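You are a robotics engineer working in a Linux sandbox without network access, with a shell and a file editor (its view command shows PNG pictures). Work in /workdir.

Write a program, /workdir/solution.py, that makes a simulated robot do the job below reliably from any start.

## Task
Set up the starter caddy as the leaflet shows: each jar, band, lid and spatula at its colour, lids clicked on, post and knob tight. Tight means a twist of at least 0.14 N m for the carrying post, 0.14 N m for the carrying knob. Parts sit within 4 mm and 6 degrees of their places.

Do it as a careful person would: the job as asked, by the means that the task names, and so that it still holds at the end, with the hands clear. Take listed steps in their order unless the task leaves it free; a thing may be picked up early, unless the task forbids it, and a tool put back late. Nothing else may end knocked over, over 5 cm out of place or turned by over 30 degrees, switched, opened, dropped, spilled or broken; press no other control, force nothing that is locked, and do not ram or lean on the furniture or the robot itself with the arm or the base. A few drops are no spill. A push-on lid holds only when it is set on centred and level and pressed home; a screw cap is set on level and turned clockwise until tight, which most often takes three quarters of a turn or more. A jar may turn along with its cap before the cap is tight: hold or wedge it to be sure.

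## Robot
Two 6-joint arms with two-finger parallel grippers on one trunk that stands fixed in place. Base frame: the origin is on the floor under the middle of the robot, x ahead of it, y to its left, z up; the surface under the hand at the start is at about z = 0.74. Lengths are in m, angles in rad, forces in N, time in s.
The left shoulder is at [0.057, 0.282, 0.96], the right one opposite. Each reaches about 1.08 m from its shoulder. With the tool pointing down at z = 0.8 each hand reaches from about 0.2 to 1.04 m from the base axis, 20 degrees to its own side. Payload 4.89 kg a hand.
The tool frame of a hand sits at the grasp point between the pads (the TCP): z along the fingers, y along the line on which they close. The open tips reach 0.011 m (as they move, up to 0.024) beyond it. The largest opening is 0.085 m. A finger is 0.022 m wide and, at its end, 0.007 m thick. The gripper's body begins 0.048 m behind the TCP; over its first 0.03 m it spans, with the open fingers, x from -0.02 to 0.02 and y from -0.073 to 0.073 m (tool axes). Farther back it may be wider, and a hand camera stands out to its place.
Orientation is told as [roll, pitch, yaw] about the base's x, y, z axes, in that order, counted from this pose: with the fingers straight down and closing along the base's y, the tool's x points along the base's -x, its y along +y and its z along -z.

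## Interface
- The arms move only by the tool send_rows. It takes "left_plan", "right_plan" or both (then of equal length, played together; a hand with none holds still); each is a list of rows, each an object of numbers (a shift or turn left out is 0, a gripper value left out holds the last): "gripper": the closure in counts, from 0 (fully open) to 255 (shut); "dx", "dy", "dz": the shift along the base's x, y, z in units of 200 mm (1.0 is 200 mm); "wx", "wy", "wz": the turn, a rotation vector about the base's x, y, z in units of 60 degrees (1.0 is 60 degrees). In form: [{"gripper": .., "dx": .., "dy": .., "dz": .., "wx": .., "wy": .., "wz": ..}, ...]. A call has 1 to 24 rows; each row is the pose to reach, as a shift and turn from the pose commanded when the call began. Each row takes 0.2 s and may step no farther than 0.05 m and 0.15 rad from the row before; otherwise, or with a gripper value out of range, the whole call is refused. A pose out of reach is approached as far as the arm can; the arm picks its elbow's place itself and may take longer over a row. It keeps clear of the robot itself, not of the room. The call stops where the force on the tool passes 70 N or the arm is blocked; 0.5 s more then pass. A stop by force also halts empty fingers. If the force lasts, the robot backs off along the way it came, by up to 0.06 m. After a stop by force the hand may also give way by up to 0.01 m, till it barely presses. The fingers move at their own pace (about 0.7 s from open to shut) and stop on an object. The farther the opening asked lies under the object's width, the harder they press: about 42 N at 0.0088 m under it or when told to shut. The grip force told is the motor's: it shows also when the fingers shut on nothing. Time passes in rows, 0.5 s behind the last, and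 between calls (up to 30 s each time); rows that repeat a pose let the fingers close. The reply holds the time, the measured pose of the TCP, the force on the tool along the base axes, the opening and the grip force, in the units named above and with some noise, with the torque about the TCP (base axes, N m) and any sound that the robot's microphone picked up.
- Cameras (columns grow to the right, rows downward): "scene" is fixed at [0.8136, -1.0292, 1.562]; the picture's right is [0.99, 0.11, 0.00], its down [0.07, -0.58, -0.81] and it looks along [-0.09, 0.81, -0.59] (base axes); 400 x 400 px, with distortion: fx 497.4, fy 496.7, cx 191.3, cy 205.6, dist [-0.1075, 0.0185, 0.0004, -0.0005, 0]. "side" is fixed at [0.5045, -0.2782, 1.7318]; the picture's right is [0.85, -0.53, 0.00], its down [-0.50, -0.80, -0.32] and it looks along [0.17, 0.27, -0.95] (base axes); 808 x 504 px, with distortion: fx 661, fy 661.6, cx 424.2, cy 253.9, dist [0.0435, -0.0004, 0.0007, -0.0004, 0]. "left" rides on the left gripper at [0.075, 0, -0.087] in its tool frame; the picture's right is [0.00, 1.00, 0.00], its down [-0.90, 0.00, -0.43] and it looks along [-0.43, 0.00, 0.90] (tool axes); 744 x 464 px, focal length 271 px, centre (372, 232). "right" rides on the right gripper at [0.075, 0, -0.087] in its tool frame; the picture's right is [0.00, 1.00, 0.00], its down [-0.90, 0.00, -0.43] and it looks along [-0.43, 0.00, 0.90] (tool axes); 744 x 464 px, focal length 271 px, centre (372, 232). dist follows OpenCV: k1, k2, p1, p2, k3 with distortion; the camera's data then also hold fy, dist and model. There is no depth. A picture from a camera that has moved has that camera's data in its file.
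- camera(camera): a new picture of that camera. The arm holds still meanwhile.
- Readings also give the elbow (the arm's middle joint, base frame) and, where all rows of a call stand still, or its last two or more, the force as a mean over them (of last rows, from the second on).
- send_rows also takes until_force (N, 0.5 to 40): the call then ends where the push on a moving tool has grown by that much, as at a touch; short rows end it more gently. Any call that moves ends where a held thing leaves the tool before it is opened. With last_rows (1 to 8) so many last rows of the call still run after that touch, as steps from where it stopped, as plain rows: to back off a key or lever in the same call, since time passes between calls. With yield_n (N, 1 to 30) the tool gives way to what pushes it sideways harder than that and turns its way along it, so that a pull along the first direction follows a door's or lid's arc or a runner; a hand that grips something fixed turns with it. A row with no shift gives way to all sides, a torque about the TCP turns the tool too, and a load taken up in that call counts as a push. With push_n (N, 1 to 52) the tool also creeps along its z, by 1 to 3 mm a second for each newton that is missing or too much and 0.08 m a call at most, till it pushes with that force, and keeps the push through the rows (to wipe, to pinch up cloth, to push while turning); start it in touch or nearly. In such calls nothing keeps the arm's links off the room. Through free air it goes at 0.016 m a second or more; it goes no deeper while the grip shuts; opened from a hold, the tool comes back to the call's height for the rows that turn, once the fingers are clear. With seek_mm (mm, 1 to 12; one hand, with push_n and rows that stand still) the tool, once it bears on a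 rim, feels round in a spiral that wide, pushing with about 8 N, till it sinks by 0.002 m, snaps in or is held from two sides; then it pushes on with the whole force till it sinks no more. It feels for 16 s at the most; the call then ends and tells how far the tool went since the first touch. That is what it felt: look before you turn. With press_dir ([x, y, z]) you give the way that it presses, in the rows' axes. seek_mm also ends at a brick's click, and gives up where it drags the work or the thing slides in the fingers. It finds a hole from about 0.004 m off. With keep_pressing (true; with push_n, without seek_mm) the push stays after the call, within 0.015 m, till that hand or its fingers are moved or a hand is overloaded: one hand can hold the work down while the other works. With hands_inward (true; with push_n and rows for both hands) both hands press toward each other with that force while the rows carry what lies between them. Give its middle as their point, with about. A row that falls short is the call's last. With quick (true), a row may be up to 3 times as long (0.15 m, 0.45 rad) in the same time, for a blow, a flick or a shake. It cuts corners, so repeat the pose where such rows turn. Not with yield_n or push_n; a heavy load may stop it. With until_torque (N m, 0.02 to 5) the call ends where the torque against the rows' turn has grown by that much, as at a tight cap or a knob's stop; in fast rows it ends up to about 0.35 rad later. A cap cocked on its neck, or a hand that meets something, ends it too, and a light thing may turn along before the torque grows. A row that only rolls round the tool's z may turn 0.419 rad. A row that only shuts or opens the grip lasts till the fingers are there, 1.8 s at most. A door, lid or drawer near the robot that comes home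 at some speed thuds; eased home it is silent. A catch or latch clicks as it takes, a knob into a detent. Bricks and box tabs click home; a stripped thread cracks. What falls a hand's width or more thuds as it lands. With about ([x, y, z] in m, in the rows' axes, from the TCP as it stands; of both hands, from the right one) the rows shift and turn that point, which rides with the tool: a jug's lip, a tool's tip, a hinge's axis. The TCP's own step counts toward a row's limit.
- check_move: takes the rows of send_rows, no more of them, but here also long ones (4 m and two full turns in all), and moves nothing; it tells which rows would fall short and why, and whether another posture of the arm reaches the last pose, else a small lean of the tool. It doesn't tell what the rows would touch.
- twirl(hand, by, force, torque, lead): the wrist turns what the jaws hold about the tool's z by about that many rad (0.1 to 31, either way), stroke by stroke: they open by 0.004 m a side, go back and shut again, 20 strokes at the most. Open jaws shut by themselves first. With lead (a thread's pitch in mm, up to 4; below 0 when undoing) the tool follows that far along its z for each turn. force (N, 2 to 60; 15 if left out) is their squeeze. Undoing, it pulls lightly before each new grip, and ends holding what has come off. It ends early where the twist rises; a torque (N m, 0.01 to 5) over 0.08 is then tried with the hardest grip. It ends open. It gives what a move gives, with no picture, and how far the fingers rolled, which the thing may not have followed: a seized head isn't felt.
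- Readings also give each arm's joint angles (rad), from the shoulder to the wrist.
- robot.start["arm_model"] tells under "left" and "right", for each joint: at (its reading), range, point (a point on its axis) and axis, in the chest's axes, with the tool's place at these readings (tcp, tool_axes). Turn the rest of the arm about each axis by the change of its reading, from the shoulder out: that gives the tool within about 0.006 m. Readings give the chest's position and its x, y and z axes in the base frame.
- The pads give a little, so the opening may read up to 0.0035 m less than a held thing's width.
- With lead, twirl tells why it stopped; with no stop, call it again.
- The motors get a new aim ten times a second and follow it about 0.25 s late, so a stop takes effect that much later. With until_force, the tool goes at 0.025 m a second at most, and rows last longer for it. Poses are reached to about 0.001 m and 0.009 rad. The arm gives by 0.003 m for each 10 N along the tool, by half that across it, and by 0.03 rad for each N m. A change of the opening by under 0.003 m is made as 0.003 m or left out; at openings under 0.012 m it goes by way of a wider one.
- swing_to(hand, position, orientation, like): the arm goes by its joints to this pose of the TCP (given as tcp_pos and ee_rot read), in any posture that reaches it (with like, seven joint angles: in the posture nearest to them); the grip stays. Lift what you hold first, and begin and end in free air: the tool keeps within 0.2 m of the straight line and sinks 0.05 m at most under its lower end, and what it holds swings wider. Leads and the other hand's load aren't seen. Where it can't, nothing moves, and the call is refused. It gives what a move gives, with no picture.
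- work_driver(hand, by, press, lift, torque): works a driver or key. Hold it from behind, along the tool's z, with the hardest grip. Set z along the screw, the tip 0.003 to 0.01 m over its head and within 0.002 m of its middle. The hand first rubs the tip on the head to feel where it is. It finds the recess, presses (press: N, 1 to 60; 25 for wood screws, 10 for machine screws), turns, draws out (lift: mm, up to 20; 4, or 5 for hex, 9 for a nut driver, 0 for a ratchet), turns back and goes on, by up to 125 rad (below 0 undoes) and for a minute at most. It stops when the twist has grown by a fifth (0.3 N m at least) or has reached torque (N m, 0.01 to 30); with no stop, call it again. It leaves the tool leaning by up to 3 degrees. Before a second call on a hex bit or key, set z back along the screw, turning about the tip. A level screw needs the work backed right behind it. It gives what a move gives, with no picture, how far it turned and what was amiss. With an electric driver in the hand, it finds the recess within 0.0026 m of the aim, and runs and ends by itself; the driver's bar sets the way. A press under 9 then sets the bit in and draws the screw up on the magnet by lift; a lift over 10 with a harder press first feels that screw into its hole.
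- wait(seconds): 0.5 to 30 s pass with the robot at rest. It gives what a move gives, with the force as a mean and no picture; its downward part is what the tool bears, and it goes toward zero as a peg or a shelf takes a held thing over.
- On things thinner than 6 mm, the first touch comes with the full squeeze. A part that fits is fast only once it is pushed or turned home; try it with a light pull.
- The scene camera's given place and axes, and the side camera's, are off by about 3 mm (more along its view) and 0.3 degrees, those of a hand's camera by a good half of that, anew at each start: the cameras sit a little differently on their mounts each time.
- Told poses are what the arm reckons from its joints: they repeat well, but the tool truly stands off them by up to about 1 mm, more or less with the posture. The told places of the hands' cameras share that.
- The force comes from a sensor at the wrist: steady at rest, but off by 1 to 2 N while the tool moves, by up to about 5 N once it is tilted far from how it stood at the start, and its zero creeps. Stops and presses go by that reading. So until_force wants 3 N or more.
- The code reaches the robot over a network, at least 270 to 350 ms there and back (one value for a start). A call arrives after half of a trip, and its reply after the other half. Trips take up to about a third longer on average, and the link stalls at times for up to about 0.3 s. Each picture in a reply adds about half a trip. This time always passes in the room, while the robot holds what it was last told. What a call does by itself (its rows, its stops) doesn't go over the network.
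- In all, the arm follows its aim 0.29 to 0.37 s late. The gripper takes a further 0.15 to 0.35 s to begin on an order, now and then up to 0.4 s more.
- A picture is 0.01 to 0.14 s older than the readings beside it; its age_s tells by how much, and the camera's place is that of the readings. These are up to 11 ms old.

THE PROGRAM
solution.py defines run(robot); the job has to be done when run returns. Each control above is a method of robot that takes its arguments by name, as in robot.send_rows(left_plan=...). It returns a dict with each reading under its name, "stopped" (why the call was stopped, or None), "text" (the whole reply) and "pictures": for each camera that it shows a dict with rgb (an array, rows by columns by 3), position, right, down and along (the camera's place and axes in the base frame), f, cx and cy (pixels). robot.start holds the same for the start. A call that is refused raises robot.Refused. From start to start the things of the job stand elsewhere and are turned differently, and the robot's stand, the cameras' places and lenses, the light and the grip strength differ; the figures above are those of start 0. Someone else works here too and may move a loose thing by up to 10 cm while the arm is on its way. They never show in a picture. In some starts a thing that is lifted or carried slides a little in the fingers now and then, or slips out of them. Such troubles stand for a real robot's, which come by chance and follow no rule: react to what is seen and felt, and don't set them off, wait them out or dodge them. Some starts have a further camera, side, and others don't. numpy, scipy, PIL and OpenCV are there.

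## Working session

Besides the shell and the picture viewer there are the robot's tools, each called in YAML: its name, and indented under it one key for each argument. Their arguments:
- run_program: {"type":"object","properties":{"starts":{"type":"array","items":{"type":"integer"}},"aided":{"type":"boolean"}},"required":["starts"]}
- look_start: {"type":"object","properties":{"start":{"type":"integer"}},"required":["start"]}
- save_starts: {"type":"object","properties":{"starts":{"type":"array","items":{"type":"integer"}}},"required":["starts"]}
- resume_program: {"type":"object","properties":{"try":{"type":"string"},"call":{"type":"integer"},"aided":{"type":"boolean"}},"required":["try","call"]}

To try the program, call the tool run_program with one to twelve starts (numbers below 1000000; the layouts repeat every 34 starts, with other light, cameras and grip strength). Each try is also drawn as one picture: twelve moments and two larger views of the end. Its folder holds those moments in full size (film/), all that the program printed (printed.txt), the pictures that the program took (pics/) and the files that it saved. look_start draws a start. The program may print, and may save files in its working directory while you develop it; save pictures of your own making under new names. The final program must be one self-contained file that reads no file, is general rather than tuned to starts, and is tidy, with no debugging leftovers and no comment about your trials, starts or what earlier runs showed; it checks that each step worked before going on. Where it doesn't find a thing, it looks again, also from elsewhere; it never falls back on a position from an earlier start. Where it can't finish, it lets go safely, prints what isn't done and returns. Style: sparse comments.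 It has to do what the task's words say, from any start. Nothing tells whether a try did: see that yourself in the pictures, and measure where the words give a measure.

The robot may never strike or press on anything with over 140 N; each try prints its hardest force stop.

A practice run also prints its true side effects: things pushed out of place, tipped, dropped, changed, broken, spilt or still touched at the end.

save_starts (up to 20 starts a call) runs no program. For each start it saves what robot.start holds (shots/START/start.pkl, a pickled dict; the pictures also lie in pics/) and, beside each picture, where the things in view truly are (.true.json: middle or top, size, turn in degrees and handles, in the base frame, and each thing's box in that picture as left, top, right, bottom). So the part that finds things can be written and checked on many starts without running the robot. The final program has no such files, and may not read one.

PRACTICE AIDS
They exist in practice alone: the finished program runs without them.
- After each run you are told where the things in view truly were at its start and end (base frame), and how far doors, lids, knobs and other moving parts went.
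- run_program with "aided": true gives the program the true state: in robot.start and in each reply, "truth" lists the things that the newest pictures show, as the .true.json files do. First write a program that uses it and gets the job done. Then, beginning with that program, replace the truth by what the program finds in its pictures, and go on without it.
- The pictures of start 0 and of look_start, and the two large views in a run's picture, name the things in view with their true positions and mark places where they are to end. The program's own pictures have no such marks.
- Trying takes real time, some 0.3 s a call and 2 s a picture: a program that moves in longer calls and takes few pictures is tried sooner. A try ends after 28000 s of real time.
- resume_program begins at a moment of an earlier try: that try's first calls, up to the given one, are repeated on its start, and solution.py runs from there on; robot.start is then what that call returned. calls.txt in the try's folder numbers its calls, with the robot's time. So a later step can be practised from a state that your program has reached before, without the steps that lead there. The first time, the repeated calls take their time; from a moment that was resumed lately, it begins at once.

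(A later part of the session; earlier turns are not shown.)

```bash
cd /workdir && cat src/70_job.py
```

```text
# ---------------------------------------------------------------- the job

SURVEY = {"left": ((0.48, 0.25, 0, 0), (0.70, 0.28, 0, 0), (0.76, 0.08, -15, 15)),
          "right": ((0.48, -0.12, 0, 0), (0.70, -0.25, 0, 0), (0.80, -0.12, 15, 15))}
ON_BASE = vec(0.004, 0.004, 0, 0, 0, 0.02)
TRIES = 7


def probing_pattern(step, stretch):
    """Offsets to try, nearest first; they reach farthest along x, the camera's line of sight."""
    cells = [vec(a + b % 2 / 2, b * 0.87, 0) * step for a in range(-6, 7) for b in range(-2, 3)]
    return [np.zeros(3)] + sorted(cells, key=lambda cell: math.hypot(cell[0] / stretch, cell[1]))[:25]


class Job:
    def __init__(self, robot):
        self.world = World()
        self.arms = [Arm(robot, name, self.world) for name in SURVEY]
        self.fast, self.reasons, self.plan = set(), {}, None

    def use(self, arm):
        for other in self.arms:
            if other is not arm and not other.resting:
                other.travel(other.rest)
        return arm

    # ---- looking

    def pictures_from(self, arm, poses):
        views = []
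        for pose in poses:
            with contextlib.suppress(Trouble):
                self.use(arm).travel(pose, FULL_OPENING)
                views.append(arm.picture())
                note('look', views[-1])  #DBG
        if len(views) < len(poses): dbg('  LOOKS SKIPPED', len(poses) - len(views))  #DBG
        return views

    def look_at(self, spot, count=3, back=0.2):
        return self.pictures_from(*plan_looks(self.arms, self.world, spot, count, back))

    def calibrate_cameras(self):
        base, views = self.world.base, []
        for arm in self.arms[::-1]:
            outward = heading(base.pose.p - arm.links.shoulder)
            own = self.pictures_from(arm, [Pose(base.pose.p + height * Z, pointing(outward + yaw * DEG))
                                           for yaw, height in ((-120, 0.24), (-40, 0.18), (40, 0.24), (120, 0.18))])
            if len(own) > 1:
                base.pose = calibrate(arm, base.outlines, base.pose, own)
            for v in own: note('calib', v)  #DBG
            dbg('calib', arm.name, mm(arm.mount), mm(base.pose.p))  #DBG
            views += own
        return views

    def survey(self):
        world, views = self.world, []
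        for nearer, aside in ((0, 0), (0.05, 0.06), (0.05, -0.06)):
            for arm in self.arms:
                views += self.pictures_from(arm, [Pose((x - nearer, y + aside, 1.1), pointing(yaw * DEG + 8 * aside, lean * DEG))
                                                  for x, y, yaw, lean in SURVEY[arm.name]])
            world.base.pose, score = find_base(world.base, views)
            world.scenery = find_leaflets(views)
            dbg('base', round(score, 2), 'leaflets', len(world.scenery))  #DBG
            if score > 0.25 and world.scenery:
                views += self.calibrate_cameras()
                world.find_rack(views)
                if world.rack.pose:
                    break
        else:
            raise Trouble("the base, the rack and the leaflet were not all found")
        world.find_parts(views)
        for part in world.parts:
            if not part.pose:
                pose, score = world.search(part, views, WORK_AREA)
                dbg('guess', part.name, round(score, 2), pose and mm(pose.p))  #DBG
                world.last_seen[part] = pose.apply(part.height / 2 * Z) if pose else world.rack.pose.p
                self.attempt(part, self.locate)
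        dump(world)  #DBG

    def locate(self, part):
        """Looks for a thing where it was last seen, then ever farther away."""
        world = self.world
        for spot in world.places_to_look(part):
            views = self.look_at(spot)
            if part is world.base:
                pose, score = find_base(part, views)
                if score > 0.25:
                    return world.set_base(fit(part.outlines, pose, views, ON_BASE)[0])
                continue
            pose, score = world.search(part, views, square(spot, 0.17))
            dbg('  locate', part.name, mm(spot), [v.index for v in views], round(score, 2), pose and mm(pose.p))  #DBG
            if score > LIKELY:
                middle = pose.apply(part.height / 2 * Z)
                views += self.look_at(middle, 2, 0.12)
                pose, score = world.search(part, views, square(middle, 0.08))
                dbg('  close', [v.index for v in views], round(score, 2), pose and mm(pose.p), pose and round(tilt_of(pose) / DEG), off(part, pose, views))  #DBG
                if score > SURE:
                    world.put(part, pose)
                    return world.check_loose(views, (part,))
        raise Hopeless(f"the {part.name} was not found")

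    def sight(self, plan):
        """Measures a part from where the hand waits. True if it is where the plan has it."""
        arm, part, world = plan.arm, plan.part, self.world
        expected, views = part.pose, [arm.picture()]
        note('sight', views[-1], part)  #DBG
        if part.kind in STICKS or not upright(expected):
            beside = arm.aim @ Pose([(0, y, z) for z in (0, -0.025) for y in (0.04, -0.04)])
            arm.travel(beside[np.minimum(arm.clearance(beside, arm.opening), 0.02).argmax()])
            views.append(arm.picture())
            note('sight2', views[-1], part)  #DBG
        nearby, _ = best_of(part.outlines, around(expected, 6 * MM, 1.5 * MM), views, 2 * MM)
        pose, quality = max((world.refine(part, start, views) for start in (expected, nearby)), key=lambda row: row[1])
        merit = world.merit(part, pose, views)
        dbg('  sight', views[0].index, round(merit, 2), round(quality, 2), mm(pose.p - expected.p), 'tilt', mm(pose.R[:2, 2]))  #DBG
        if merit > LIKELY:
            world.put(part, pose)
        elif part.kind in STICKS or not world.follow(part, views):
            raise Lost(part, "is not where it was")
        world.check_loose(views, (part,))
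        ends = np.outer((0, part.height), Z)
        return length(part.pose.apply(ends) - expected.apply(ends)).max() < 0.005

    def measure_hold(self, arm, view, doubt):
        part = arm.held
        pose, quality = fit_held(part, part.pose, view, doubt, self.world.hiding(part))
        dbg('  hold', view.index, round(quality, 2), mm((pose.p - part.pose.p) @ view.tool.R), round(length(turn_between(part.pose.R, pose.R)) / DEG, 1), off(part, pose, [view]))  #DBG
        arm.note_held(pose)

    def measure_base(self, views):
        world, base = self.world, self.world.base
        hidden = world.hiding(base)
        pose, quality = fit(base.outlines, base.pose, views, ON_BASE, hidden)
        if quality < 0.55:
            turned = best_of(base.outlines, around(base.pose, 9 * MM, 3 * MM, np.arange(-30, 31, 1.5) * DEG), views)[0]
            moved = find_base(base, views, square(base.pose.p, 0.13))[0]
            others = [fit(base.outlines, start, views, ON_BASE, hidden) for start in (turned, moved) if start]
            pose, quality = max([(pose, quality)] + others, key=lambda row: row[1])
        dbg('  base', round(quality, 2), mm(pose.p - base.pose.p)[:2], round(turn_between(base.pose.R, pose.R)[2] / DEG, 1))  #DBG
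        if quality < 0.4:
            raise Lost(base, "is not where it was")
        world.set_base(pose)

    def confirm(self, part, views):
        """Checks that the pictures show a part in its seat; several pictures also tell how it leans there."""
        world = self.world
        pose, quality = world.refine(part, part.pose, views, vec(0.001, 0.001, 0.001, 0.02, 0.02, 0.04 * (part.kind == "spatula")))
        merit = world.merit(part, pose, views, unseen=0.5)
        dbg('  confirm', part.name, views[0].index, round(merit, 2), round(quality, 2), mm(pose.p - part.pose.p), mm(pose.R[:2, 2]), 'mid', mm((world.goal(part).inverse() @ pose).apply(part.height / 2 * Z))[:2], round(heading(world.goal(part).R.T @ pose.R[:, 0]) / DEG) if part.kind == 'spatula' else '', off(part, pose, views))  #DBG
        if merit < 0.2:
            raise Lost(part, "is not in its seat")
        if len(views) > 2 and part.kind in STICKS and part not in self.fast:
            world.put(part, pose)
            if part not in world.seated:
                raise Trouble(f"the {part.name} stands askew")

    # ---- handling

    def close_in(self, plan):
        arm, target = plan.arm, plan.target
        arm.travel(plan.approach, plan.opening)
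        arm.feel(target.p - arm.aim.p, 6, 0.005)
        if length(arm.tool.p - target.p) > 0.004:
            arm.move(plan.approach)
            raise Lost(plan.part, "was not reached")
        arm.settle(np.zeros(3), target.p, (1, 1, 1))

    def take(self, plan):
        arm, part, hold, world = plan.arm, plan.part, plan.hold, self.world
        lift = world.lift_for(part)
        self.close_in(plan)
        arm.grip(max(0, hold.width - 0.01))
        dbg('  gripped', mm(arm.opening), arm.reply[arm.name + '_gripper_force'], mm(arm.tool.p - plan.target.p))  #DBG
        if not hold.width - 0.004 < arm.opening < hold.width + 0.002:
            arm.grip(plan.opening)
            arm.move(plan.approach)
            raise Lost(part, "was not between the fingers")
        # The closing fingers centre the part and square it to the pads.
        local, centre = arm.tool.inverse() @ part.pose, hold.height * Z
        axes = align(local.R @ plan.tool.R[:, 1], Y) @ local.R
        arm.in_hand = Pose(local.apply(centre) * (1, 0, 1) - axes @ centre, axes)
        arm.held, arm.held_width, plan.origin = part, arm.opening, (part.pose, max(0, lift - HOVER))
        world.seated.pop(part, None)
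        self.fast.discard(part)
        world.heard = ""
        arm.shift(lift * (part.pose.R[:, 2] if upright(part.pose) else Z), 2)
        view = arm.picture()
        note('lifted', view, part)  #DBG
        self.measure_hold(arm, view, 0.002)

    def leaving(self, plan):
        """The tool pose that best sets the held part down at the plan's goal."""
        arm, part, width = plan.arm, plan.part, plan.hold.width
        spins = ALL_ROUND if plan.halfway else spins_in_seat(part)
        if len(spins) > 2:
            spins = spins + heading(plan.goal.R.T @ part.pose.R[:, 0])
        poses = plan.goal @ Pose(np.zeros(3), spin(spins))
        tools = poses @ arm.in_hand.inverse()
        cost, roll = rate(arm, part, poses, tools, width, width + 0.01, plan.depth + HOVER, 0.004)
        cost += 0.3 * np.abs(roll - arm.links.solve(arm.aim)[1])
        if not np.isfinite(cost.min()):
            raise Trouble(f"the {part.name} cannot be set down as it is held")
        return tools[cost.argmin()]

    def bring_over(self, plan):
        arm, part = plan.arm, plan.part
        slender = part.kind == "thermometer" and plan.depth > 0
        for looked in range(5):
            over = self.leaving(plan).shifted((plan.depth + HOVER + 0.016 * slender) * Z)
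            if looked and length(over.p - arm.aim.p) < 0.008 and length(turn_between(arm.aim.R, over.R)) < 2 * DEG:
                if length(turn_between(arm.tool.R, over.R)) > 0.012:
                    arm.move(over, pause=0)
                return
            arm.travel(over)
            view = arm.picture()
            note('over', view, plan.part)  #DBG
            self.measure_hold(arm, view, 0.0003)
            if not plan.halfway:
                self.measure_base([view])
                plan.goal = self.world.goal(part)
            if slender:
                hole = make_box(plan.goal.shifted(plan.depth * Z), (MM, MM), 0)
                before = part.pose  #DBG
                arm.note_held(swung_to_tip(part.pose, view.without([hole])))
                dbg('  swing', round(turn_between(before.R, part.pose.R) @ arm.tool.R[:, 1] / DEG, 1), off(part, part.pose, [view]))  #DBG
        raise Trouble(f"the {part.name} does not stay still in the fingers")

    def probe(self, plan, offset):
        """Lowers the held part toward its goal, a little to one side. True if it went down all the way."""
        arm, part, depth, place = plan.arm, plan.part, plan.depth, plan.goal.p + offset
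        arm.settle(arm.in_hand.p, place + (depth + 0.004) * Z, (1, 1, 1))
        entered = depth - (6 if part.kind in STICKS and depth > 0.012 else 1.5) * MM
        miss = part.pose.p - place  #DBG
        for force in (4, 7, 10):
            touched = arm.feel((place[2] - 0.014 - part.pose.p[2]) * Z, force, MM)
            height = part.pose.p[2] - place[2]
            dbg('  probe', mm(offset)[:2], mm(miss)[:2], force, touched, 'height', mm(height), 'of', mm(depth), mm(part.pose.p - place)[:2], arm.reply[arm.name + '_wrist_force'])  #DBG
            if not 1.5 * MM < height < entered:
                break
        if touched and height < (min(8 * MM, depth / 2) if depth > 0.004 else 0.012):
            return True
        arm.shift((0.004 + max(0, depth - height)) * Z, 0)
        if 2 * MM < height - depth < 8 * MM:
            # It hangs lower in the fingers than it seemed to.
            arm.note_held(part.pose.shifted((depth - height) * Z))
        return False

    def release(self, plan, pose):
        arm, part = plan.arm, plan.part
        arm.held = None
        self.world.put(part, pose)
        arm.grip(min(FULL_OPENING, plan.hold.width + 0.01))
        arm.move(backed(part, pose, arm.aim, plan.hold.width))

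    def prop(self, plan):
        """Leans the top-heavy thermometer on one wall of its hole; let go upright, it would topple farther, into a corner."""
        arm, part, lift = plan.arm, plan.part, 1.5 * MM * Z
        foot = vec(*plan.goal.p[:2], part.pose.p[2])
        axes = align(part.pose.R[:, 2], part.pose.apply(DIAL) - foot) @ part.pose.R
        arm.note_held(Pose(foot, axes))
        poses = Pose.stack([Pose(foot + lift - 0.9 * MM * way, align(axes[:, 2], Z + 0.08 * way) @ axes)
                            for way in np.outer((1, -1), plan.goal.R[:, 0])])
        pose = poses[arm.clearance(poses @ arm.in_hand.inverse(), plan.hold.width + 0.01, (part,)).argmax()]
        arm.shift(lift)
        arm.move(pose @ arm.in_hand.inverse(), pause=1)
        arm.settle(arm.in_hand.apply(DIAL), pose.apply(DIAL))
        arm.shift(-lift)
        dbg('  prop', mm(plan.goal.inverse().apply(part.pose.p)), mm(plan.goal.inverse().apply(part.pose.apply(DIAL))), arm.reply[arm.name + '_wrist_force'])  #DBG
        return Pose(vec(*pose.p[:2], plan.goal.p[2]), pose.R)

    def set_down(self, plan):
        arm, part = plan.arm, plan.part
        slender = part.kind == "thermometer"
        for offset in probing_pattern(1.4 * MM, 3.5) if slender else probing_pattern(0.9 * MM, 1.5):
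            self.bring_over(plan)
            if self.probe(plan, spin(heading(arm.tool.R[:, 0])) @ offset):
                if slender and not plan.halfway:
                    return self.release(plan, self.prop(plan))
                return self.release(plan, Pose(plan.goal.p, align(part.pose.R[:, 2], plan.goal.R[:, 2]) @ part.pose.R))
        raise Trouble(f"the {part.name} did not go in")

    def carry(self, part, aside=False):
        """Takes a part to its seat, or one step nearer to it, or out of the way."""
        world = self.world
        for _ in range(4):
            self.plan = plan = plan_to_carry(self.arms, world, part, aside)
            blocker = world.neighbour(part, 0.001 if plan else 0.04)
            if blocker and not aside:
                dbg(part.name, 'blocked by', blocker.name)  #DBG
                return self.carry(blocker, aside=True)
            if not plan:
                raise Hopeless(f"no hand can take the {part.name}")
            dbg(part.name, 't', round(max(a.reply['time'] for a in self.arms)), plan.arm.name, 'lean', round(plan.lean / DEG), 'w', mm(plan.hold.width), mm(plan.opening), 'cost', round(plan.cost, 1), 'HALFWAY' * plan.halfway)  #DBG
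            self.use(plan.arm).travel(plan.approach, plan.opening)
            if self.sight(plan):
                break
        else:
            raise Lost(part, "keeps moving")
        self.take(plan)
        self.set_down(plan)
        if plan.halfway:
            world.lose(part)
            self.locate(part)
        else:
            self.look_back(plan)

    def look_back(self, plan):
        view = plan.arm.picture()
        note('done', view, plan.part)  #DBG
        self.measure_base([view])
        self.confirm(plan.part, [view])

    # ---- making fast

    def stand_over(self, part, hold, gap, leans):
        self.plan = plan = cheapest(Ways(arm, part, hold, gap, leans).plan() for arm in self.arms)
        if not plan:
            raise Hopeless(f"no hand can get over the {part.name}")
        dbg(' fasten', part.name, 't', round(max(a.reply['time'] for a in self.arms)), plan.arm.name, 'lean', round(plan.lean / DEG), 'cost', round(plan.cost, 1))  #DBG
        self.use(plan.arm).travel(plan.approach, plan.opening)
        view = plan.arm.picture()
        note('stand', view, part)  #DBG
        self.measure_base([view])
        return plan

    def tighten(self, part):
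        """Spins the part most of the way on, then turns it slowly, so that the base stays put as it comes tight."""
        plan = self.stand_over(part, HOLDS[part.kind][0], 0.009, vec(0))
        arm, width = plan.arm, plan.hold.width
        self.close_in(plan)
        angle = THREAD_TURNS[part.kind] * 2 * math.pi - 1.6
        calls = math.ceil(angle / 25)
        tight = any(arm.twirl(angle / calls) for _ in range(calls))
        for _ in range(0 if tight else 3):
            back = arm.links.solve(arm.aim)[1] + 0.7
            arm.move(Pose(arm.aim.p, spin(back) @ arm.aim.R), back)
            arm.grip(width - 0.01)
            free = arm.send([Pose(arm.aim.p, spin(-0.05 * k) @ arm.aim.R) for k in range(1, 25)], until_torque=TIGHT)
            dbg('  slow', round(arm.links.solve(arm.aim)[1], 2), said(arm.reply))  #DBG
            arm.grip(width + 0.01)
            if not free:
                break
        tight = tight or arm.twirl(0.2) or arm.twirl(12)
        self.release(plan, Pose(self.world.goal(part).p - THREAD_TURNS[part.kind] * PITCH * Z, part.pose.R))
        if not tight:
            raise Trouble(f"the {part.name} did not come tight")
        return plan

    def press(self, lid):
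        plan = self.stand_over(lid, FINGERTIPS, 0.0, np.arange(0, 25, 7.5) * DEG)
        arm, world = plan.arm, self.world
        arm.move(plan.target.shifted(0.004 * Z))
        for force in (20, 40):
            if "snap" not in world.heard:
                arm.feel(-0.024 * Z, force, MM)
                dbg('  press', force, mm(arm.tool.p - plan.target.p), world.heard)  #DBG
        if "snap" not in world.heard:
            arm.send([arm.aim] * 10, push_n=52, press_dir=[0, 0, -1])
            dbg('  press', 52, mm(arm.tool.p - plan.target.p), world.heard)  #DBG
        arm.aim = arm.tool
        arm.move(plan.approach)
        if "snap" not in world.heard:
            del world.seated[lid]
            raise Trouble(f"the {lid.name} did not click")
        return plan

    # ---- the course of the work

    def finished(self, part):
        return part in self.world.seated and (part in self.fast or part.kind not in ("post", "knob", "lid"))

    def advance(self, part):
        if not part.pose:
            self.locate(part)
        elif part not in self.world.seated:
            self.carry(part)
        else:
            plan = self.press(part) if part.kind == "lid" else self.tighten(part)
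            self.fast.add(part)
            self.look_back(plan)

    def attempt(self, part, action):
        """Does one thing for a part and clears up if it goes wrong. False if trying again is of no use."""
        self.plan = None
        try:
            action(part)
        except Trouble as trouble:
            dbg('TROUBLE', trouble)  #DBG
            self.reasons[part] = str(trouble)
            self.recover(trouble)
            return not isinstance(trouble, Hopeless)
        return True

    def recover(self, trouble):
        world, plan = self.world, self.plan
        if plan and plan.part.pose and not plan.origin:
            plan.arm.failures.append(plan.target)
        if isinstance(trouble, Lost):
            world.lose(trouble.part)
        if plan and plan.arm.held:
            self.put_back(plan)
        if isinstance(trouble, Lost) and trouble.part is world.base:
            self.attempt(world.base, self.locate)

    def put_back(self, plan):
        arm, part = plan.arm, plan.part
        (plan.goal, plan.depth), plan.halfway = plan.origin, True
        try:
            self.set_down(plan)
        except Trouble as trouble:
            dbg('TROUBLE in put back', trouble)  #DBG
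            with contextlib.suppress(Trouble):
                if arm.held:
                    arm.feel((TABLE - arm.aim.p[2]) * Z)
                    self.release(plan, part.pose)
        arm.held = None
        self.world.lose(part)

    def install(self, part):
        for _ in range(TRIES):
            if self.finished(part) or not self.attempt(part, self.advance):
                return

    def inspect(self):
        """Looks the caddy over from all sides."""
        world = self.world
        views = self.look_at(world.base.pose.p + 0.09 * Z, 4, 0.17)
        self.attempt(world.base, lambda base: self.measure_base(views))
        covered = [world.needs.get(part) for part in world.seated]
        for part in [part for part in world.seated if part not in covered]:
            self.attempt(part, lambda part: self.confirm(part, views))

    def work(self):
        world = self.world
        self.survey()
        for _ in range(3):
            for step in world.steps:
                for part in step * 2:
                    if part not in world.needs or self.finished(world.needs[part]):
                        self.install(part)
            self.inspect()
            if all(map(self.finished, world.parts)):
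                break
        for part in world.parts:
            if not part.pose:
                self.attempt(part, self.locate)

    def withdraw(self):
        for arm in self.arms:
            with contextlib.suppress(Trouble):
                arm.travel(arm.rest, FULL_OPENING)


def run(robot):
    job = Job(robot)
    try:
        job.work()
    except Trouble as trouble:
        print(f"Stopped: {trouble}.")
    job.withdraw()
    undone = [part for part in job.world.parts if not job.finished(part)]
    for part in undone:
        print(f"Not done: the {part.name} ({job.reasons.get(part, 'its turn did not come')}).")
    if not undone:
        print("The caddy is set up.")
```

```bash
cd /workdir && cat src/40_world.py src/50_arm.py
```

```text
# ---------------------------------------------------------------- what stands where

STICKS = ("post", "spatula", "pen", "thermometer")
THREAD_TURNS, PITCH = {"post": 3, "knob": 6}, 1.25 * MM
HOVER = 0.012
LIKELY, SURE = 0.33, 0.45


def tilt_of(pose):
    return np.arccos(np.clip(pose.R[..., 2, 2], -1, 1))


def upright(pose):
    return tilt_of(pose) < 9 * DEG


class Seat:
    """Where a part's foot goes on the base, and how far it sinks in to get there."""

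    def __init__(self, at, floor, mouth):
        self.place, self.depth = vec(*at, floor), mouth - floor


class World:
    def __init__(self):
        self.base, self.rack = make_base(), make_rack()
        self.post, self.knob, self.pen, self.thermometer = make_post(), make_knob(), make_pen(), make_thermometer()
        self.jars, self.bands, self.lids, self.spatulas = (
            [make(colour) for colour in COLOURS] for make in (make_jar, make_band, make_lid, make_spatula))
        self.steps = [[self.post], [self.knob], self.jars, self.bands, self.lids, self.spatulas, [self.pen, self.thermometer]]
        self.parts = sum(self.steps, [])
        self.scenery, self.seated, self.homes, self.last_seen = [], {}, {}, {}
        self.heard = ""
        self.seats = {self.post: Seat((0, 0), 0.0315, 0.0405), self.knob: Seat((0, 0), 0.1608, 0.1655),
                      self.pen: Seat(PEN_HOLE, FLOOR_OF_HOLES, BASE_TOP),
                      self.thermometer: Seat(THERMOMETER_HOLE, FLOOR_OF_HOLES, BASE_TOP)}
        self.needs = {self.knob: self.post}
        for colour, jar, band, lid, spatula in zip(COLOURS, self.jars, self.bands, self.lids, self.spatulas):
            well = CORNERS[colour] * WELL
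            self.seats[jar] = Seat(well, FLOOR_OF_WELLS, BASE_TOP)
            self.seats[band] = Seat(well, FLOOR_OF_WELLS + 0.04, FLOOR_OF_WELLS + 0.078)
            self.seats[lid] = Seat(well, FLOOR_OF_WELLS + 0.0663, FLOOR_OF_WELLS + 0.078)
            self.seats[spatula] = Seat(CORNERS[colour] * SPATULA_HOLE, FLOOR_OF_HOLES, BASE_TOP)
            self.needs.update({band: jar, lid: band})

    def goal(self, part):
        return self.base.pose @ Pose(self.seats[part].place)

    def in_place(self, part):
        local = self.goal(part).inverse() @ part.pose
        thread = THREAD_TURNS.get(part.kind, 0) * PITCH
        return (length(local.apply(part.height / 2 * Z)[:2]) < 0.004 and -0.004 - thread < local.p[2] < 0.004
                and tilt_of(local) < 6 * DEG and (part.kind != "spatula" or abs(local.R[1, 0]) < math.sin(5 * DEG)))

    def put(self, part, pose):
        part.pose = pose
        self.homes.setdefault(part, pose)
        self.seated.pop(part, None)
        if self.in_place(part):
            self.seated[part] = self.base.pose.inverse() @ pose

    def lose(self, part):
        if part.pose:
            self.last_seen[part] = part.middle
        self.seated.pop(part, None)
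        if part is not self.base:
            part.pose = None

    def set_base(self, pose):
        self.base.pose = pose
        for part, local in self.seated.items():
            part.pose = pose @ local

    def things(self, skip=()):
        return [thing for thing in [self.base, self.rack, *self.parts, *self.scenery] if thing.pose and thing not in skip]

    def loose(self, skip=()):
        return [part for part in self.parts if part.pose and part not in self.seated and part not in skip]

    def distance(self, points, skip=(), within=0.1):
        """How far each point is from the nearest thing, up to `within`."""
        flat = points.reshape(-1, 3)
        best = np.broadcast_to(within, points.shape[:-1]).flatten()
        low, high = (flat - best[:, None]).min(0, initial=9), (flat + best[:, None]).max(0, initial=-9)
        for thing in self.things(skip):
            if (thing.pose.p + thing.extent > low).all() and (thing.pose.p - thing.extent < high).all():
                near = np.flatnonzero(length(flat - thing.pose.p) < thing.extent + best)
                best[near] = np.minimum(best[near], thing.distance(flat[near]))
        return best.reshape(points.shape[:-1])

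    def gap(self, part, poses, skip=()):
        """The distance between other things and a part at each of the poses."""
        spheres = part.spheres()
        return (self.distance(poses.apply(spheres[:, :3]), (part, *skip), 0.05) - spheres[:, 3]).min(-1)

    def floor(self, points):
        """The height of the table, base or rack at these points."""
        level = points * (1, 1, 0) + (TABLE + 0.01) * Z
        return TABLE + np.maximum(BASE_TOP * (self.base.distance(level) < 0.006), RACK_TOP * (self.rack.distance(level) < 0.006))

    def lift_for(self, part):
        """How far a part has to rise to be clear of what it stands in or beside."""
        lifts = np.arange(HOVER, 0.075, 0.002)
        return lifts[np.minimum(self.gap(part, part.pose.shifted(np.outer(lifts, Z))), 0.009).argmax()]

    def neighbour(self, part, within):
        """The loose part that is nearest to this one as it is lifted."""
        spheres = part.spheres()
        points = part.pose.shifted(0.005 * Z).apply(spheres[:, :3])
        gaps = {other: (other.distance(points) - spheres[:, 3]).min() for other in self.loose((part,))}
        return min((other for other in gaps if gaps[other] < within), key=gaps.get, default=None)

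    def resting_places(self, part):
        """Poses, each with its depth, in which a part can be left for a new grasp."""
        if part in self.homes and self.rack.distance(self.homes[part].p + MM * Z) < 0:
            yield self.homes[part], RACK_TOP - FLOOR_OF_HOLES
        hull = cv2.convexHull(np.float32([home.p[:2] for home in self.homes.values()]))
        cells = np.array([cell for cell in grid(*WORK_AREA, 0.015).reshape(-1, 3)
                          if cv2.pointPolygonTest(hull, tuple(map(float, cell[:2])), True) > 0.015]).reshape(-1, 3)
        room = self.distance(cells + 0.01 * Z, (part,), 0.15)
        for _ in range(4 if len(cells) else 0):
            spot = cells[room.argmax()]
            room[length(cells - spot) < 0.1] = 0
            poses = [Pose(spot)] if part.kind in ("post", "knob", "jar", "band", "lid") else []
            if not poses or part.pose.R[2, 2] < -0.3:
                slope, height = (9.3 * DEG, 0.0103) if part is self.thermometer else (0, part.solids[0][0])
                axes = spin(math.pi * spaced(8)) @ turn((math.pi / 2 - slope) * Y) @ spin(math.pi / 2)
                poses += [Pose(spot + height * Z - part.height / 2 * R[:, 2], R) for R in axes]
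            yield from ((pose, 0.0) for pose in poses if self.gap(part, pose) > 0.012)

    def places_to_look(self, part):
        """Where a part was last seen, then spots all over the table in order of their distance from there."""
        known = np.array([pose.p for pose in (self.base.pose, self.rack.pose, *self.homes.values())])
        first = self.last_seen.get(part, known[0]) * (1, 1, 0) + TABLE * Z
        cells = grid(*WORK_AREA, 0.2).reshape(-1, 3)
        cells = cells[(length(cells[:, None] - known).min(1) < 0.15) & (self.distance(cells + 0.1 * Z, self.parts) > 0)]
        spots = np.vstack([first, cells[np.argsort(length(cells - first))]])
        return spots + np.outer(self.floor(spots) - TABLE + 0.015, Z)

    def hiding(self, *skip):
        """A test for points that other things hide from an eye."""
        def hidden(points, eye):
            steps = np.minimum.outer(np.arange(0.004, 0.2, 0.006), length(eye - points))
            return (self.distance(points + steps[..., None] * unit(eye - points), (*skip, *self.bands), 0.01) < 0.0015).any(0)
        return hidden

    def vacant(self, part, margin=0.002):
        return lambda places: self.distance(places, (part,), 0.05) > margin

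    def rivals(self, part):
        """Things that could be taken for this part."""
        rivals = [other for other in self.things((part,)) if other.clue and other.clue[0] == part.clue[0]] + self.scenery
        if part.colour:
            rivals.append(make_box(self.base.pose @ Pose((*CORNERS[part.colour] * LABEL, BASE_TOP)), LABEL_SIZE, 0))
        return rivals + [self.rack] * (part.clue[0] == "brown")

    def refine(self, part, pose, views, spread=None):
        """Fits a part to the pictures, as far as the way it rests leaves it free."""
        if spread is None and upright(pose):
            lean = 0.04 if part is self.thermometer else 0.005 * (part.kind in STICKS)
            spread = vec(0.003, 0.003, 0, lean, lean, 0.05 * (part.kind == "spatula"))
        pivot = pose if upright(pose) else Pose(pose.apply(part.height / 2 * Z))
        return fit(part.outlines, pose, seeing(views, pose.apply(np.outer((0, 0.5, 1), Z) * part.height)),
                   vec(0.003, 0.003, 0.001, 0.03, 0.03, 0.05) if spread is None else spread, self.hiding(part), pivot)

    def merit(self, part, pose, views, unseen=0.13):
        lying = part is self.thermometer and pose.p[2] < TABLE + 0.02 and not upright(pose)
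        outlines = [outline for outline in part.outlines if outline.exact or outline.filled] + (STEM_ON_TABLE if lying else [])
        gap = (1.5 if part.kind in STICKS else 2.5) * MM
        return likeness(outlines, Pose.stack([pose]), views, gap, self.hiding(part), unseen)[0]

    def holes(self, part):
        """Every pose in which the part could stand in or on something made for its kind."""
        if part.kind in ("band", "lid"):
            height = self.seats[part].place[2] - FLOOR_OF_WELLS
            return [jar.pose @ Pose(height * Z) for jar in self.jars if jar.pose]
        sunk = THREAD_TURNS.get(part.kind, 0) * PITCH
        return [self.goal(other).shifted(-down * Z) for other in self.parts if other.kind == part.kind for down in {0, sunk}]

    def in_rack(self, part, views):
        slots = self.rack.pose @ Pose(grid((-0.002, -0.14), (0.002, 0.14), 2 * MM, FLOOR_OF_HOLES).reshape(-1, 3))
        others = [other.pose.p for other in self.things((part, self.rack))]
        return best_of(part.outlines, slots[length(slots.p[:, None] - others).min(1) > 0.025], views, 2 * MM)

    def search(self, part, views, area):
        """The pose of a part that agrees best with the pictures, and how well."""
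        def room(points):
            return self.distance(points, (part,), 0.03)

        cleared = [view.without(self.rivals(part)) for view in views]
        turns = np.arange(0, 180, 6) * DEG if part.kind == "spatula" else (0.0,)
        natural = [best_of(part.outlines, around(pose, 2 * MM, MM, turns), views)[0] for pose in self.holes(part)]
        if part.kind in STICKS:
            natural.append(self.in_rack(part, views)[0])
        if part.kind in ("post", "knob", "jar", "band", "lid"):
            natural += [find_standing(part, cleared, area, self.vacant(part), TABLE + up)[0] for up in (0, BASE_TOP)]
        if part is self.thermometer:
            natural += find_stems(part, [view.without(self.things((part,))) for view in views], area, room)[:3]
        odd = find_anyhow(part, cleared, area, room) if np.prod(area[1] - area[0]) < 0.3 else []
        found = [(0.0, None)]
        for pose, odds in [(pose, 1.0) for pose in natural if pose] + [(pose, 0.9) for pose in odd]:
            pose, quality = self.refine(part, pose, views, None if odds == 1 else np.repeat((0.003, 0.04), 3))
            odds *= ramp(unrest(part, Pose.stack([pose]), room)[0], 0.015, 0.004)
            odds *= ramp(self.gap(part, pose, (self.base, self.rack, self.post, *self.jars * (part.kind != "jar"))), -0.01, -0.003)
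            found.append((odds * self.merit(part, pose, views) ** 0.7 * quality ** 0.3, pose))
            dbg('      cand', len(found), round(odds, 2), round(self.merit(part, pose, views), 2), round(quality, 2), mm(pose.p), round(tilt_of(pose) / DEG))  #DBG
        score, pose = max(found, key=lambda row: row[0])
        if part.kind == "band" and pose and pose.R[2, 2] < 0:
            pose = pose @ Pose(part.height * Z, DOWN)
        return pose, score

    def follow(self, part, views):
        """Finds a standing part that has been moved a little way. True if it was found."""
        pose, score = find_standing(part, views, square(part.pose.p, 0.13), self.vacant(part, 0.6 * part.radius))
        if score > SURE:
            self.put(part, self.refine(part, pose, views)[0])
        return score > SURE

    def check_loose(self, views, skip):
        """Notices standing parts that are no longer where they were."""
        for part in self.loose(skip):
            if part.kind not in STICKS and upright(part.pose):
                points = part.pose.apply(part.spheres()[:, :3])
                clear = [view for view in views if view.open_at(view.project(points)).all()
                         and not self.hiding(part)(points, view.pose.p).any()]
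                if clear and best_of(part.outlines, around(part.pose, 6 * MM, 2 * MM), clear)[1] < 0.15:
                    dbg('    missing', part.name)  #DBG
                    self.follow(part, views)

    def find_rack(self, views):
        """Finds the rack under the row of spatulas; its x axis points away from the base."""
        turns = spin(np.arange(0, 180, 45) * DEG)
        feet = [find_standing(part, views, WORK_AREA, self.vacant(part), TABLE + FLOOR_OF_HOLES, turns) for part in self.spatulas]
        feet = np.array([pose.p - FLOOR_OF_HOLES * Z for pose, score in feet if score > LIKELY]).reshape(-1, 3)
        row = max((feet[length(np.cross(feet - a, unit(b - a))) < 0.01] for a, b in itertools.combinations(feet, 2)), key=len, default=())
        if len(row) < 3:
            return
        middle = row.mean(0)
        axes = spin(heading(np.linalg.svd(row - middle)[2][0]) - math.pi / 2)
        if (middle - self.base.pose.p) @ axes[:, 0] < 0:
            axes = spin(math.pi) @ axes
        along = (row - middle) @ axes[:, 1]
        places = Pose(middle, axes).apply(grid((-0.004, along.max() - 0.14), (0.004, along.min() + 0.14), 2 * MM, 0).reshape(-1, 3))
        pose, score = best_of(self.rack.outlines, crossed(places, spin(vec(-1.5, 0, 1.5) * DEG) @ axes), views)
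        dbg('rack', len(row), round(score, 2))  #DBG
        if score > 0.2:
            self.rack.pose, _ = self.refine(self.rack, pose, views, ON_TABLE)
            self.fence_off(views)

    def fence_off(self, views):
        """Keeps the arms off the wall behind the leaflet and off the other kit, a row of things that ends in a green cup."""
        rack, cup = self.rack.pose, make_cup()
        cup.pose, score = find_standing(cup, views, square(rack.apply((0.12, 0.1, 0)), 0.085))
        end = rack.inverse().apply(cup.pose.p)[1] - 0.02 if score > LIKELY else 0.17
        back = rack.inverse().apply(self.scenery[0].pose.apply(0.1515 * Y))[1]
        self.scenery += [make_box(rack @ Pose((back + math.copysign(0.55, back)) * Y), (1.5, 0.5), 1.5),
                         make_box(rack @ Pose((0.16, (end - 0.2) / 2, 0)), (0.1, (end + 0.2) / 2), 0.07)] + [cup] * int(score > LIKELY)
        dbg('cup', round(score, 2), round(end, 3))  #DBG

    def find_parts(self, views):
        for part in [*self.spatulas, self.post, self.pen]:
            pose, score = self.in_rack(part, views)
            dbg('found', part.name, round(score, 2))  #DBG
            if score > SURE:
                self.put(part, self.refine(part, pose, views, ON_TABLE * (1, 1, 0, 0, 0, 0))[0])
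        for part in [*self.jars, *self.bands, *self.lids, self.knob]:
            pose, score = find_standing(part, views, WORK_AREA, self.vacant(part, 0.6 * part.radius))
            dbg('found', part.name, round(score, 2))  #DBG
            if score > LIKELY:
                self.put(part, self.refine(part, pose, views)[0])


# ---------------------------------------------------------------- moving an arm

FULL_OPENING = 0.0852
TIGHT = 0.25
VIA_HEIGHTS = (0, 0.012, 0.035, 0.06, 0.09, 0.12, 0.16, 0.2, 0.26)


def between(start, goal, yaw, shares):
    """Poses from start to goal that turn by `yaw` about the vertical and swing no more than they must."""
    swing = turn_between(np.eye(3), align(goal.R[2], start.R[2]))
    return Pose(start.p + np.outer(shares, goal.p - start.p), spin(yaw * shares) @ start.R @ turn(np.outer(shares, swing)))


def least_yaw(start, goal):
    return turn_between(start.R @ align(goal.R[2], start.R[2]), goal.R)[2]


def steps(start, goal, yaw, shift, angle):
    turning = abs(yaw) + math.acos(min(1, start.R[2] @ goal.R[2]))
    return max(1, math.ceil(length(goal.p - start.p) / shift), math.ceil(turning / angle))


class Arm:
    def __init__(self, robot, name, world):
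        self.robot, self.name, self.world = robot, name, world
        self.links = Links(robot.start, name)
        self.rest = Pose((0.42, 0.44 * self.links.side, 1.1), DOWN)
        self.other_arm = np.vstack([self.rest.p + 0.05 * Z, self.links.solve(self.rest)[3][::2]]) * (1, -1, 1)
        self.mount, self.whites = np.zeros(6), []
        self.held = self.in_hand = None
        self.held_width, self.failures = FULL_OPENING, []
        # The read position is off by a steady amount from the one that goes with the pictures.
        self.bias = (camera_pose(robot.start["pictures"][name]) @ CAMERA.inverse()).p - robot.start[f"{name}_tcp_pos"]
        self.read(robot.start)
        self.aim = self.tool

    @property
    def resting(self):
        return length(self.aim.p - self.rest.p) < 0.01

    def read(self, reply):
        self.reply = reply
        self.tool = Pose(reply[f"{self.name}_tcp_pos"] + self.bias,
                         Rotation.from_euler("xyz", reply[f"{self.name}_ee_rot"]).as_matrix() @ DOWN)
        self.opening = float(np.clip(reply[f"{self.name}_gripper_width"], 0, FULL_OPENING))
        self.world.heard += "".join(line for line in reply["text"].splitlines() if line.startswith("heard"))
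        if self.held:
            self.held.pose = self.tool @ self.in_hand
            if "left the tool" in (reply["stopped"] or "") or self.opening < self.held_width - min(0.005, self.held_width / 2):
                part, self.held, self.aim = self.held, None, self.tool
                raise Lost(part, "slipped out of the fingers")

    def ask(self, control, **arguments):
        try:
            return control(**arguments)
        except self.robot.Refused as refusal:
            raise Trouble(f"the robot refused: {refusal}")

    def note_held(self, pose):
        """Takes note of where the held part is now."""
        self.held.pose, self.in_hand = pose, self.tool.inverse() @ pose

    def picture(self):
        picture = self.ask(self.robot.camera, camera=self.name)["pictures"][self.name]
        read, self.tool = self.tool, camera_pose(picture) @ CAMERA.inverse()
        self.bias += 0.4 * np.clip(self.tool.p - read.p, -MM, MM)
        if self.held:
            self.held.pose = self.tool @ self.in_hand
        return View(picture, self)

    def twirl(self, angle):
        """Screws on what is between the fingers. True if it has come tight."""
        self.read(self.ask(self.robot.twirl, hand=self.name, by=angle, force=20, torque=TIGHT, lead=PITCH / MM))
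        self.aim = self.tool
        dbg('  twirl', round(self.reply['time']), mm(self.tool.p), said(self.reply))  #DBG
        return "rose to the torque" in (self.reply["stopped"] or "")

    def send(self, poses, opening=None, **options):
        """Plays rows through these poses. True if it ran to their end."""
        rows = []
        for pose in poses:
            values = [*(pose.p - self.aim.p) / 0.2, *turn_between(self.aim.R, pose.R) / (60 * DEG)]
            rows.append(dict(zip(("dx", "dy", "dz", "wx", "wy", "wz"), map(float, values))))
            if opening is not None:
                rows[-1]["gripper"] = int(np.clip(round(255 * (1 - opening / FULL_OPENING)), 0, 255))
        self.read(self.ask(self.robot.send_rows, **{f"{self.name}_plan": rows}, **options))
        miss, twist = self.tool.p - poses[-1].p, turn_between(poses[-1].R, self.tool.R)
        arrived = not self.reply["stopped"] and length(miss) < 0.004 and length(twist) < 0.04
        self.aim = Pose(poses[-1].p + 0.2 * miss, turn(0.2 * twist) @ poses[-1].R) if arrived else self.tool
        return arrived

    def grip(self, opening):
        self.send([self.aim], opening)

    def move(self, goal, yaw=None, opening=None, pause=2, again=True):
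        """Goes straight to a pose through free air and stays for `pause` rows."""
        yaw = least_yaw(self.aim, goal) if yaw is None else yaw
        count = steps(self.aim, goal, yaw, *((0.025, 0.11) if self.held else (0.04, 0.14)))
        shares = np.arange(1, count + 1) / count
        if count > 1:
            shares = np.concatenate([[0.4], np.arange(1, count), [count - 0.35, count]]) / count
        shares = np.concatenate([shares, np.ones(pause)])
        poses = between(self.aim, goal, yaw, shares)
        for rows in np.array_split(np.arange(len(shares)), math.ceil(len(shares) / 24)):
            if not self.send([poses[k] for k in rows], opening):
                if self.reply["stopped"] or not again:
                    raise Trouble(f"the {self.name} arm fell short: {self.reply['stopped'] or 'out of reach'}")
                left = yaw * (1 - shares[rows[-1]])
                return self.move(goal, left + wrap(least_yaw(self.aim, goal) - left), opening, pause, False)

    def shift(self, by, pause=1):
        self.move(self.aim.shifted(by), pause=pause)

    def feel(self, by, force=4, step=0.002):
        """Moves by a shift till something is touched. True if it was."""
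        count = math.ceil(length(by) / step)
        for rows in np.array_split(np.arange(1, count + 1), math.ceil(count / 24)):
            if not self.send([self.aim.shifted(by * (k - rows[0] + 1) / count) for k in rows], until_force=force):
                return True
        return False

    def settle(self, point, goal, axes=(1, 1, 0)):
        """Brings a point that rides with the tool onto the goal, as nearly as the joints' steps allow."""
        for enough in (0.3, 0.35, 0.4, 0.5, 0.6, 0.7):
            miss = (goal - self.tool.apply(point)) * axes
            if length(miss) < enough * MM:
                break
            self.shift(miss * (1 if length(miss) > 1.5 * MM else 0.75))

    def clearance(self, tools, opening, skip=(), load=None, slack=0.0):
        """The least gap to the room at each tool pose; -1 where the arm cannot stand so, given `slack` on its limits."""
        spare, roll, bend, links = self.links.solve(tools)
        gap = np.full(len(spare), -1.0)
        able = (spare > 0.008 - slack) & (spare < 0.55 + slack) & (np.abs(roll) < 2.85 + 20 * slack) & (bend < 1.08 + 15 * slack)
        able &= (tools.p[:, 0] > 0.25 - slack) & (self.links.side * tools.p[:, 1] > 0.08 - slack - 0.7 * tools.p[:, 0])
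        if able.any():
            hand = hand_spheres(opening)
            hand[PADS:, 3] += 0.003
            hand = np.vstack([hand, np.zeros((0, 4)) if load is None else load])
            points = np.concatenate([tools[able].apply(hand[:, :3]), links[able]], 1)
            radii = np.concatenate([hand[:, 3], Links.RADII + 0.01])
            room = self.world.distance(points, skip, radii + 0.03)
            room = np.minimum(room, 4 * (points[..., 2] - TABLE - radii) + radii)
            room = np.minimum(room, length(points[..., None, :] - self.other_arm).min(-1) - 0.09)
            gap[able] = (room - radii).min(1)
        return gap

    def load(self):
        if self.held:
            spheres = self.held.spheres()
            return np.column_stack([self.in_hand.apply(spheres[:, :3]), spheres[:, 3]])

    def route(self, start, goal, opening, margin=0.018):
        """The shortest clear way, as legs of (pose, yaw), by way of a point near each end."""
        skip, load = (self.held,), self.load()
        _, rolls, _, _ = self.links.solve(Pose.stack([start, goal]))
        yaw = least_yaw(start, goal)
        wanted = wrap(heading(goal.p - self.links.shoulder) - heading(start.p - self.links.shoulder)) - (rolls[1] - rolls[0])
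        yaw += 2 * math.pi * round((wanted - yaw) / (2 * math.pi))
        ends = np.clip(self.clearance(Pose.stack([start, goal]), opening, skip, load, 1) - 0.003, (-0.05, -0.006), 0.006)

        def blocked(first, last, turning):
            count = steps(first, last, turning, 0.012, 0.1)
            poses = between(first, last, turning, np.arange(1, count + 1) / count)
            needed = np.minimum(*(gap + 0.25 * length((poses.p - end.p)[:, :2]) for gap, end in zip(ends, (start, goal))))
            lack = np.minimum(needed, margin) - self.clearance(poses, opening, skip, load, 0.005)
            return poses.p[lack.argmax()] if lack.max() > 0 else None

        aside = np.vstack([np.zeros(3), 0.045 * radial(math.pi * spaced(8)), 0.12 * radial(math.pi * spaced(12)),
                           0.22 * radial(math.pi * spaced(8))])
        offsets = np.array([side + up * Z for side in aside for up in VIA_HEIGHTS])
        vias = [end.shifted(offsets) for end in (start, goal)]
        vias = [via[(self.clearance(via, opening, skip, load) >= margin) | (length(offsets) == 0)] for via in vias]
        first, last = vias[0].p, vias[1].p
        cost = (length(first - start.p)[:, None] + length(first[:, None] - last) + length(last - goal.p)
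                + 0.4 * length((first - start.p)[:, None, :2]) + 0.4 * length((last - goal.p)[:, :2])
                + (2.0 if self.held else 0.3) * np.maximum(first[:, None, 2], last[:, 2]))
        leaves = functools.cache(lambda k: blocked(start, vias[0][k], 0) is None)
        arrives = functools.cache(lambda k: blocked(vias[1][k], goal, 0) is None)
        for _ in range(500):
            a, b = np.unravel_index(cost.argmin(), cost.shape)
            if not np.isfinite(cost[a, b]):
                break
            if not leaves(a):
                cost[a] = np.inf
            elif not arrives(b):
                cost[:, b] = np.inf
            elif (spot := blocked(vias[0][a], vias[1][b], yaw)) is None:
                return [(vias[0][a], 0), (vias[1][b], yaw), (goal, 0)]
            else:
                line, offset = last - first[:, None], spot - first[:, None]
                nearest = line * np.clip(dot(offset, line) / (dot(line, line) + 1e-9), 0, 1)[..., None]
                cost += 0.3 * ramp(length(nearest - offset), 0.02, 0)
                cost[a, b] = np.inf
        return None

    def travel(self, goal, opening=None):
        widest = max(self.opening, opening or 0)
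        legs = self.route(self.aim, goal, widest) or self.route(self.aim, goal, widest, 0.008)
        if not legs:
            raise Trouble(f"no clear way for the {self.name} arm")
        for pose, yaw in legs:
            if length(pose.p - self.aim.p) > 0.002 or abs(yaw) > 0.005 or length(turn_between(self.aim.R, pose.R)) > 0.012:
                self.move(pose, yaw + wrap(least_yaw(self.aim, pose) - yaw), opening, 2 * (length(pose.p - goal.p) < 0.002))
        if opening is not None and abs(self.opening - opening) > 0.002:
            self.grip(opening)
```

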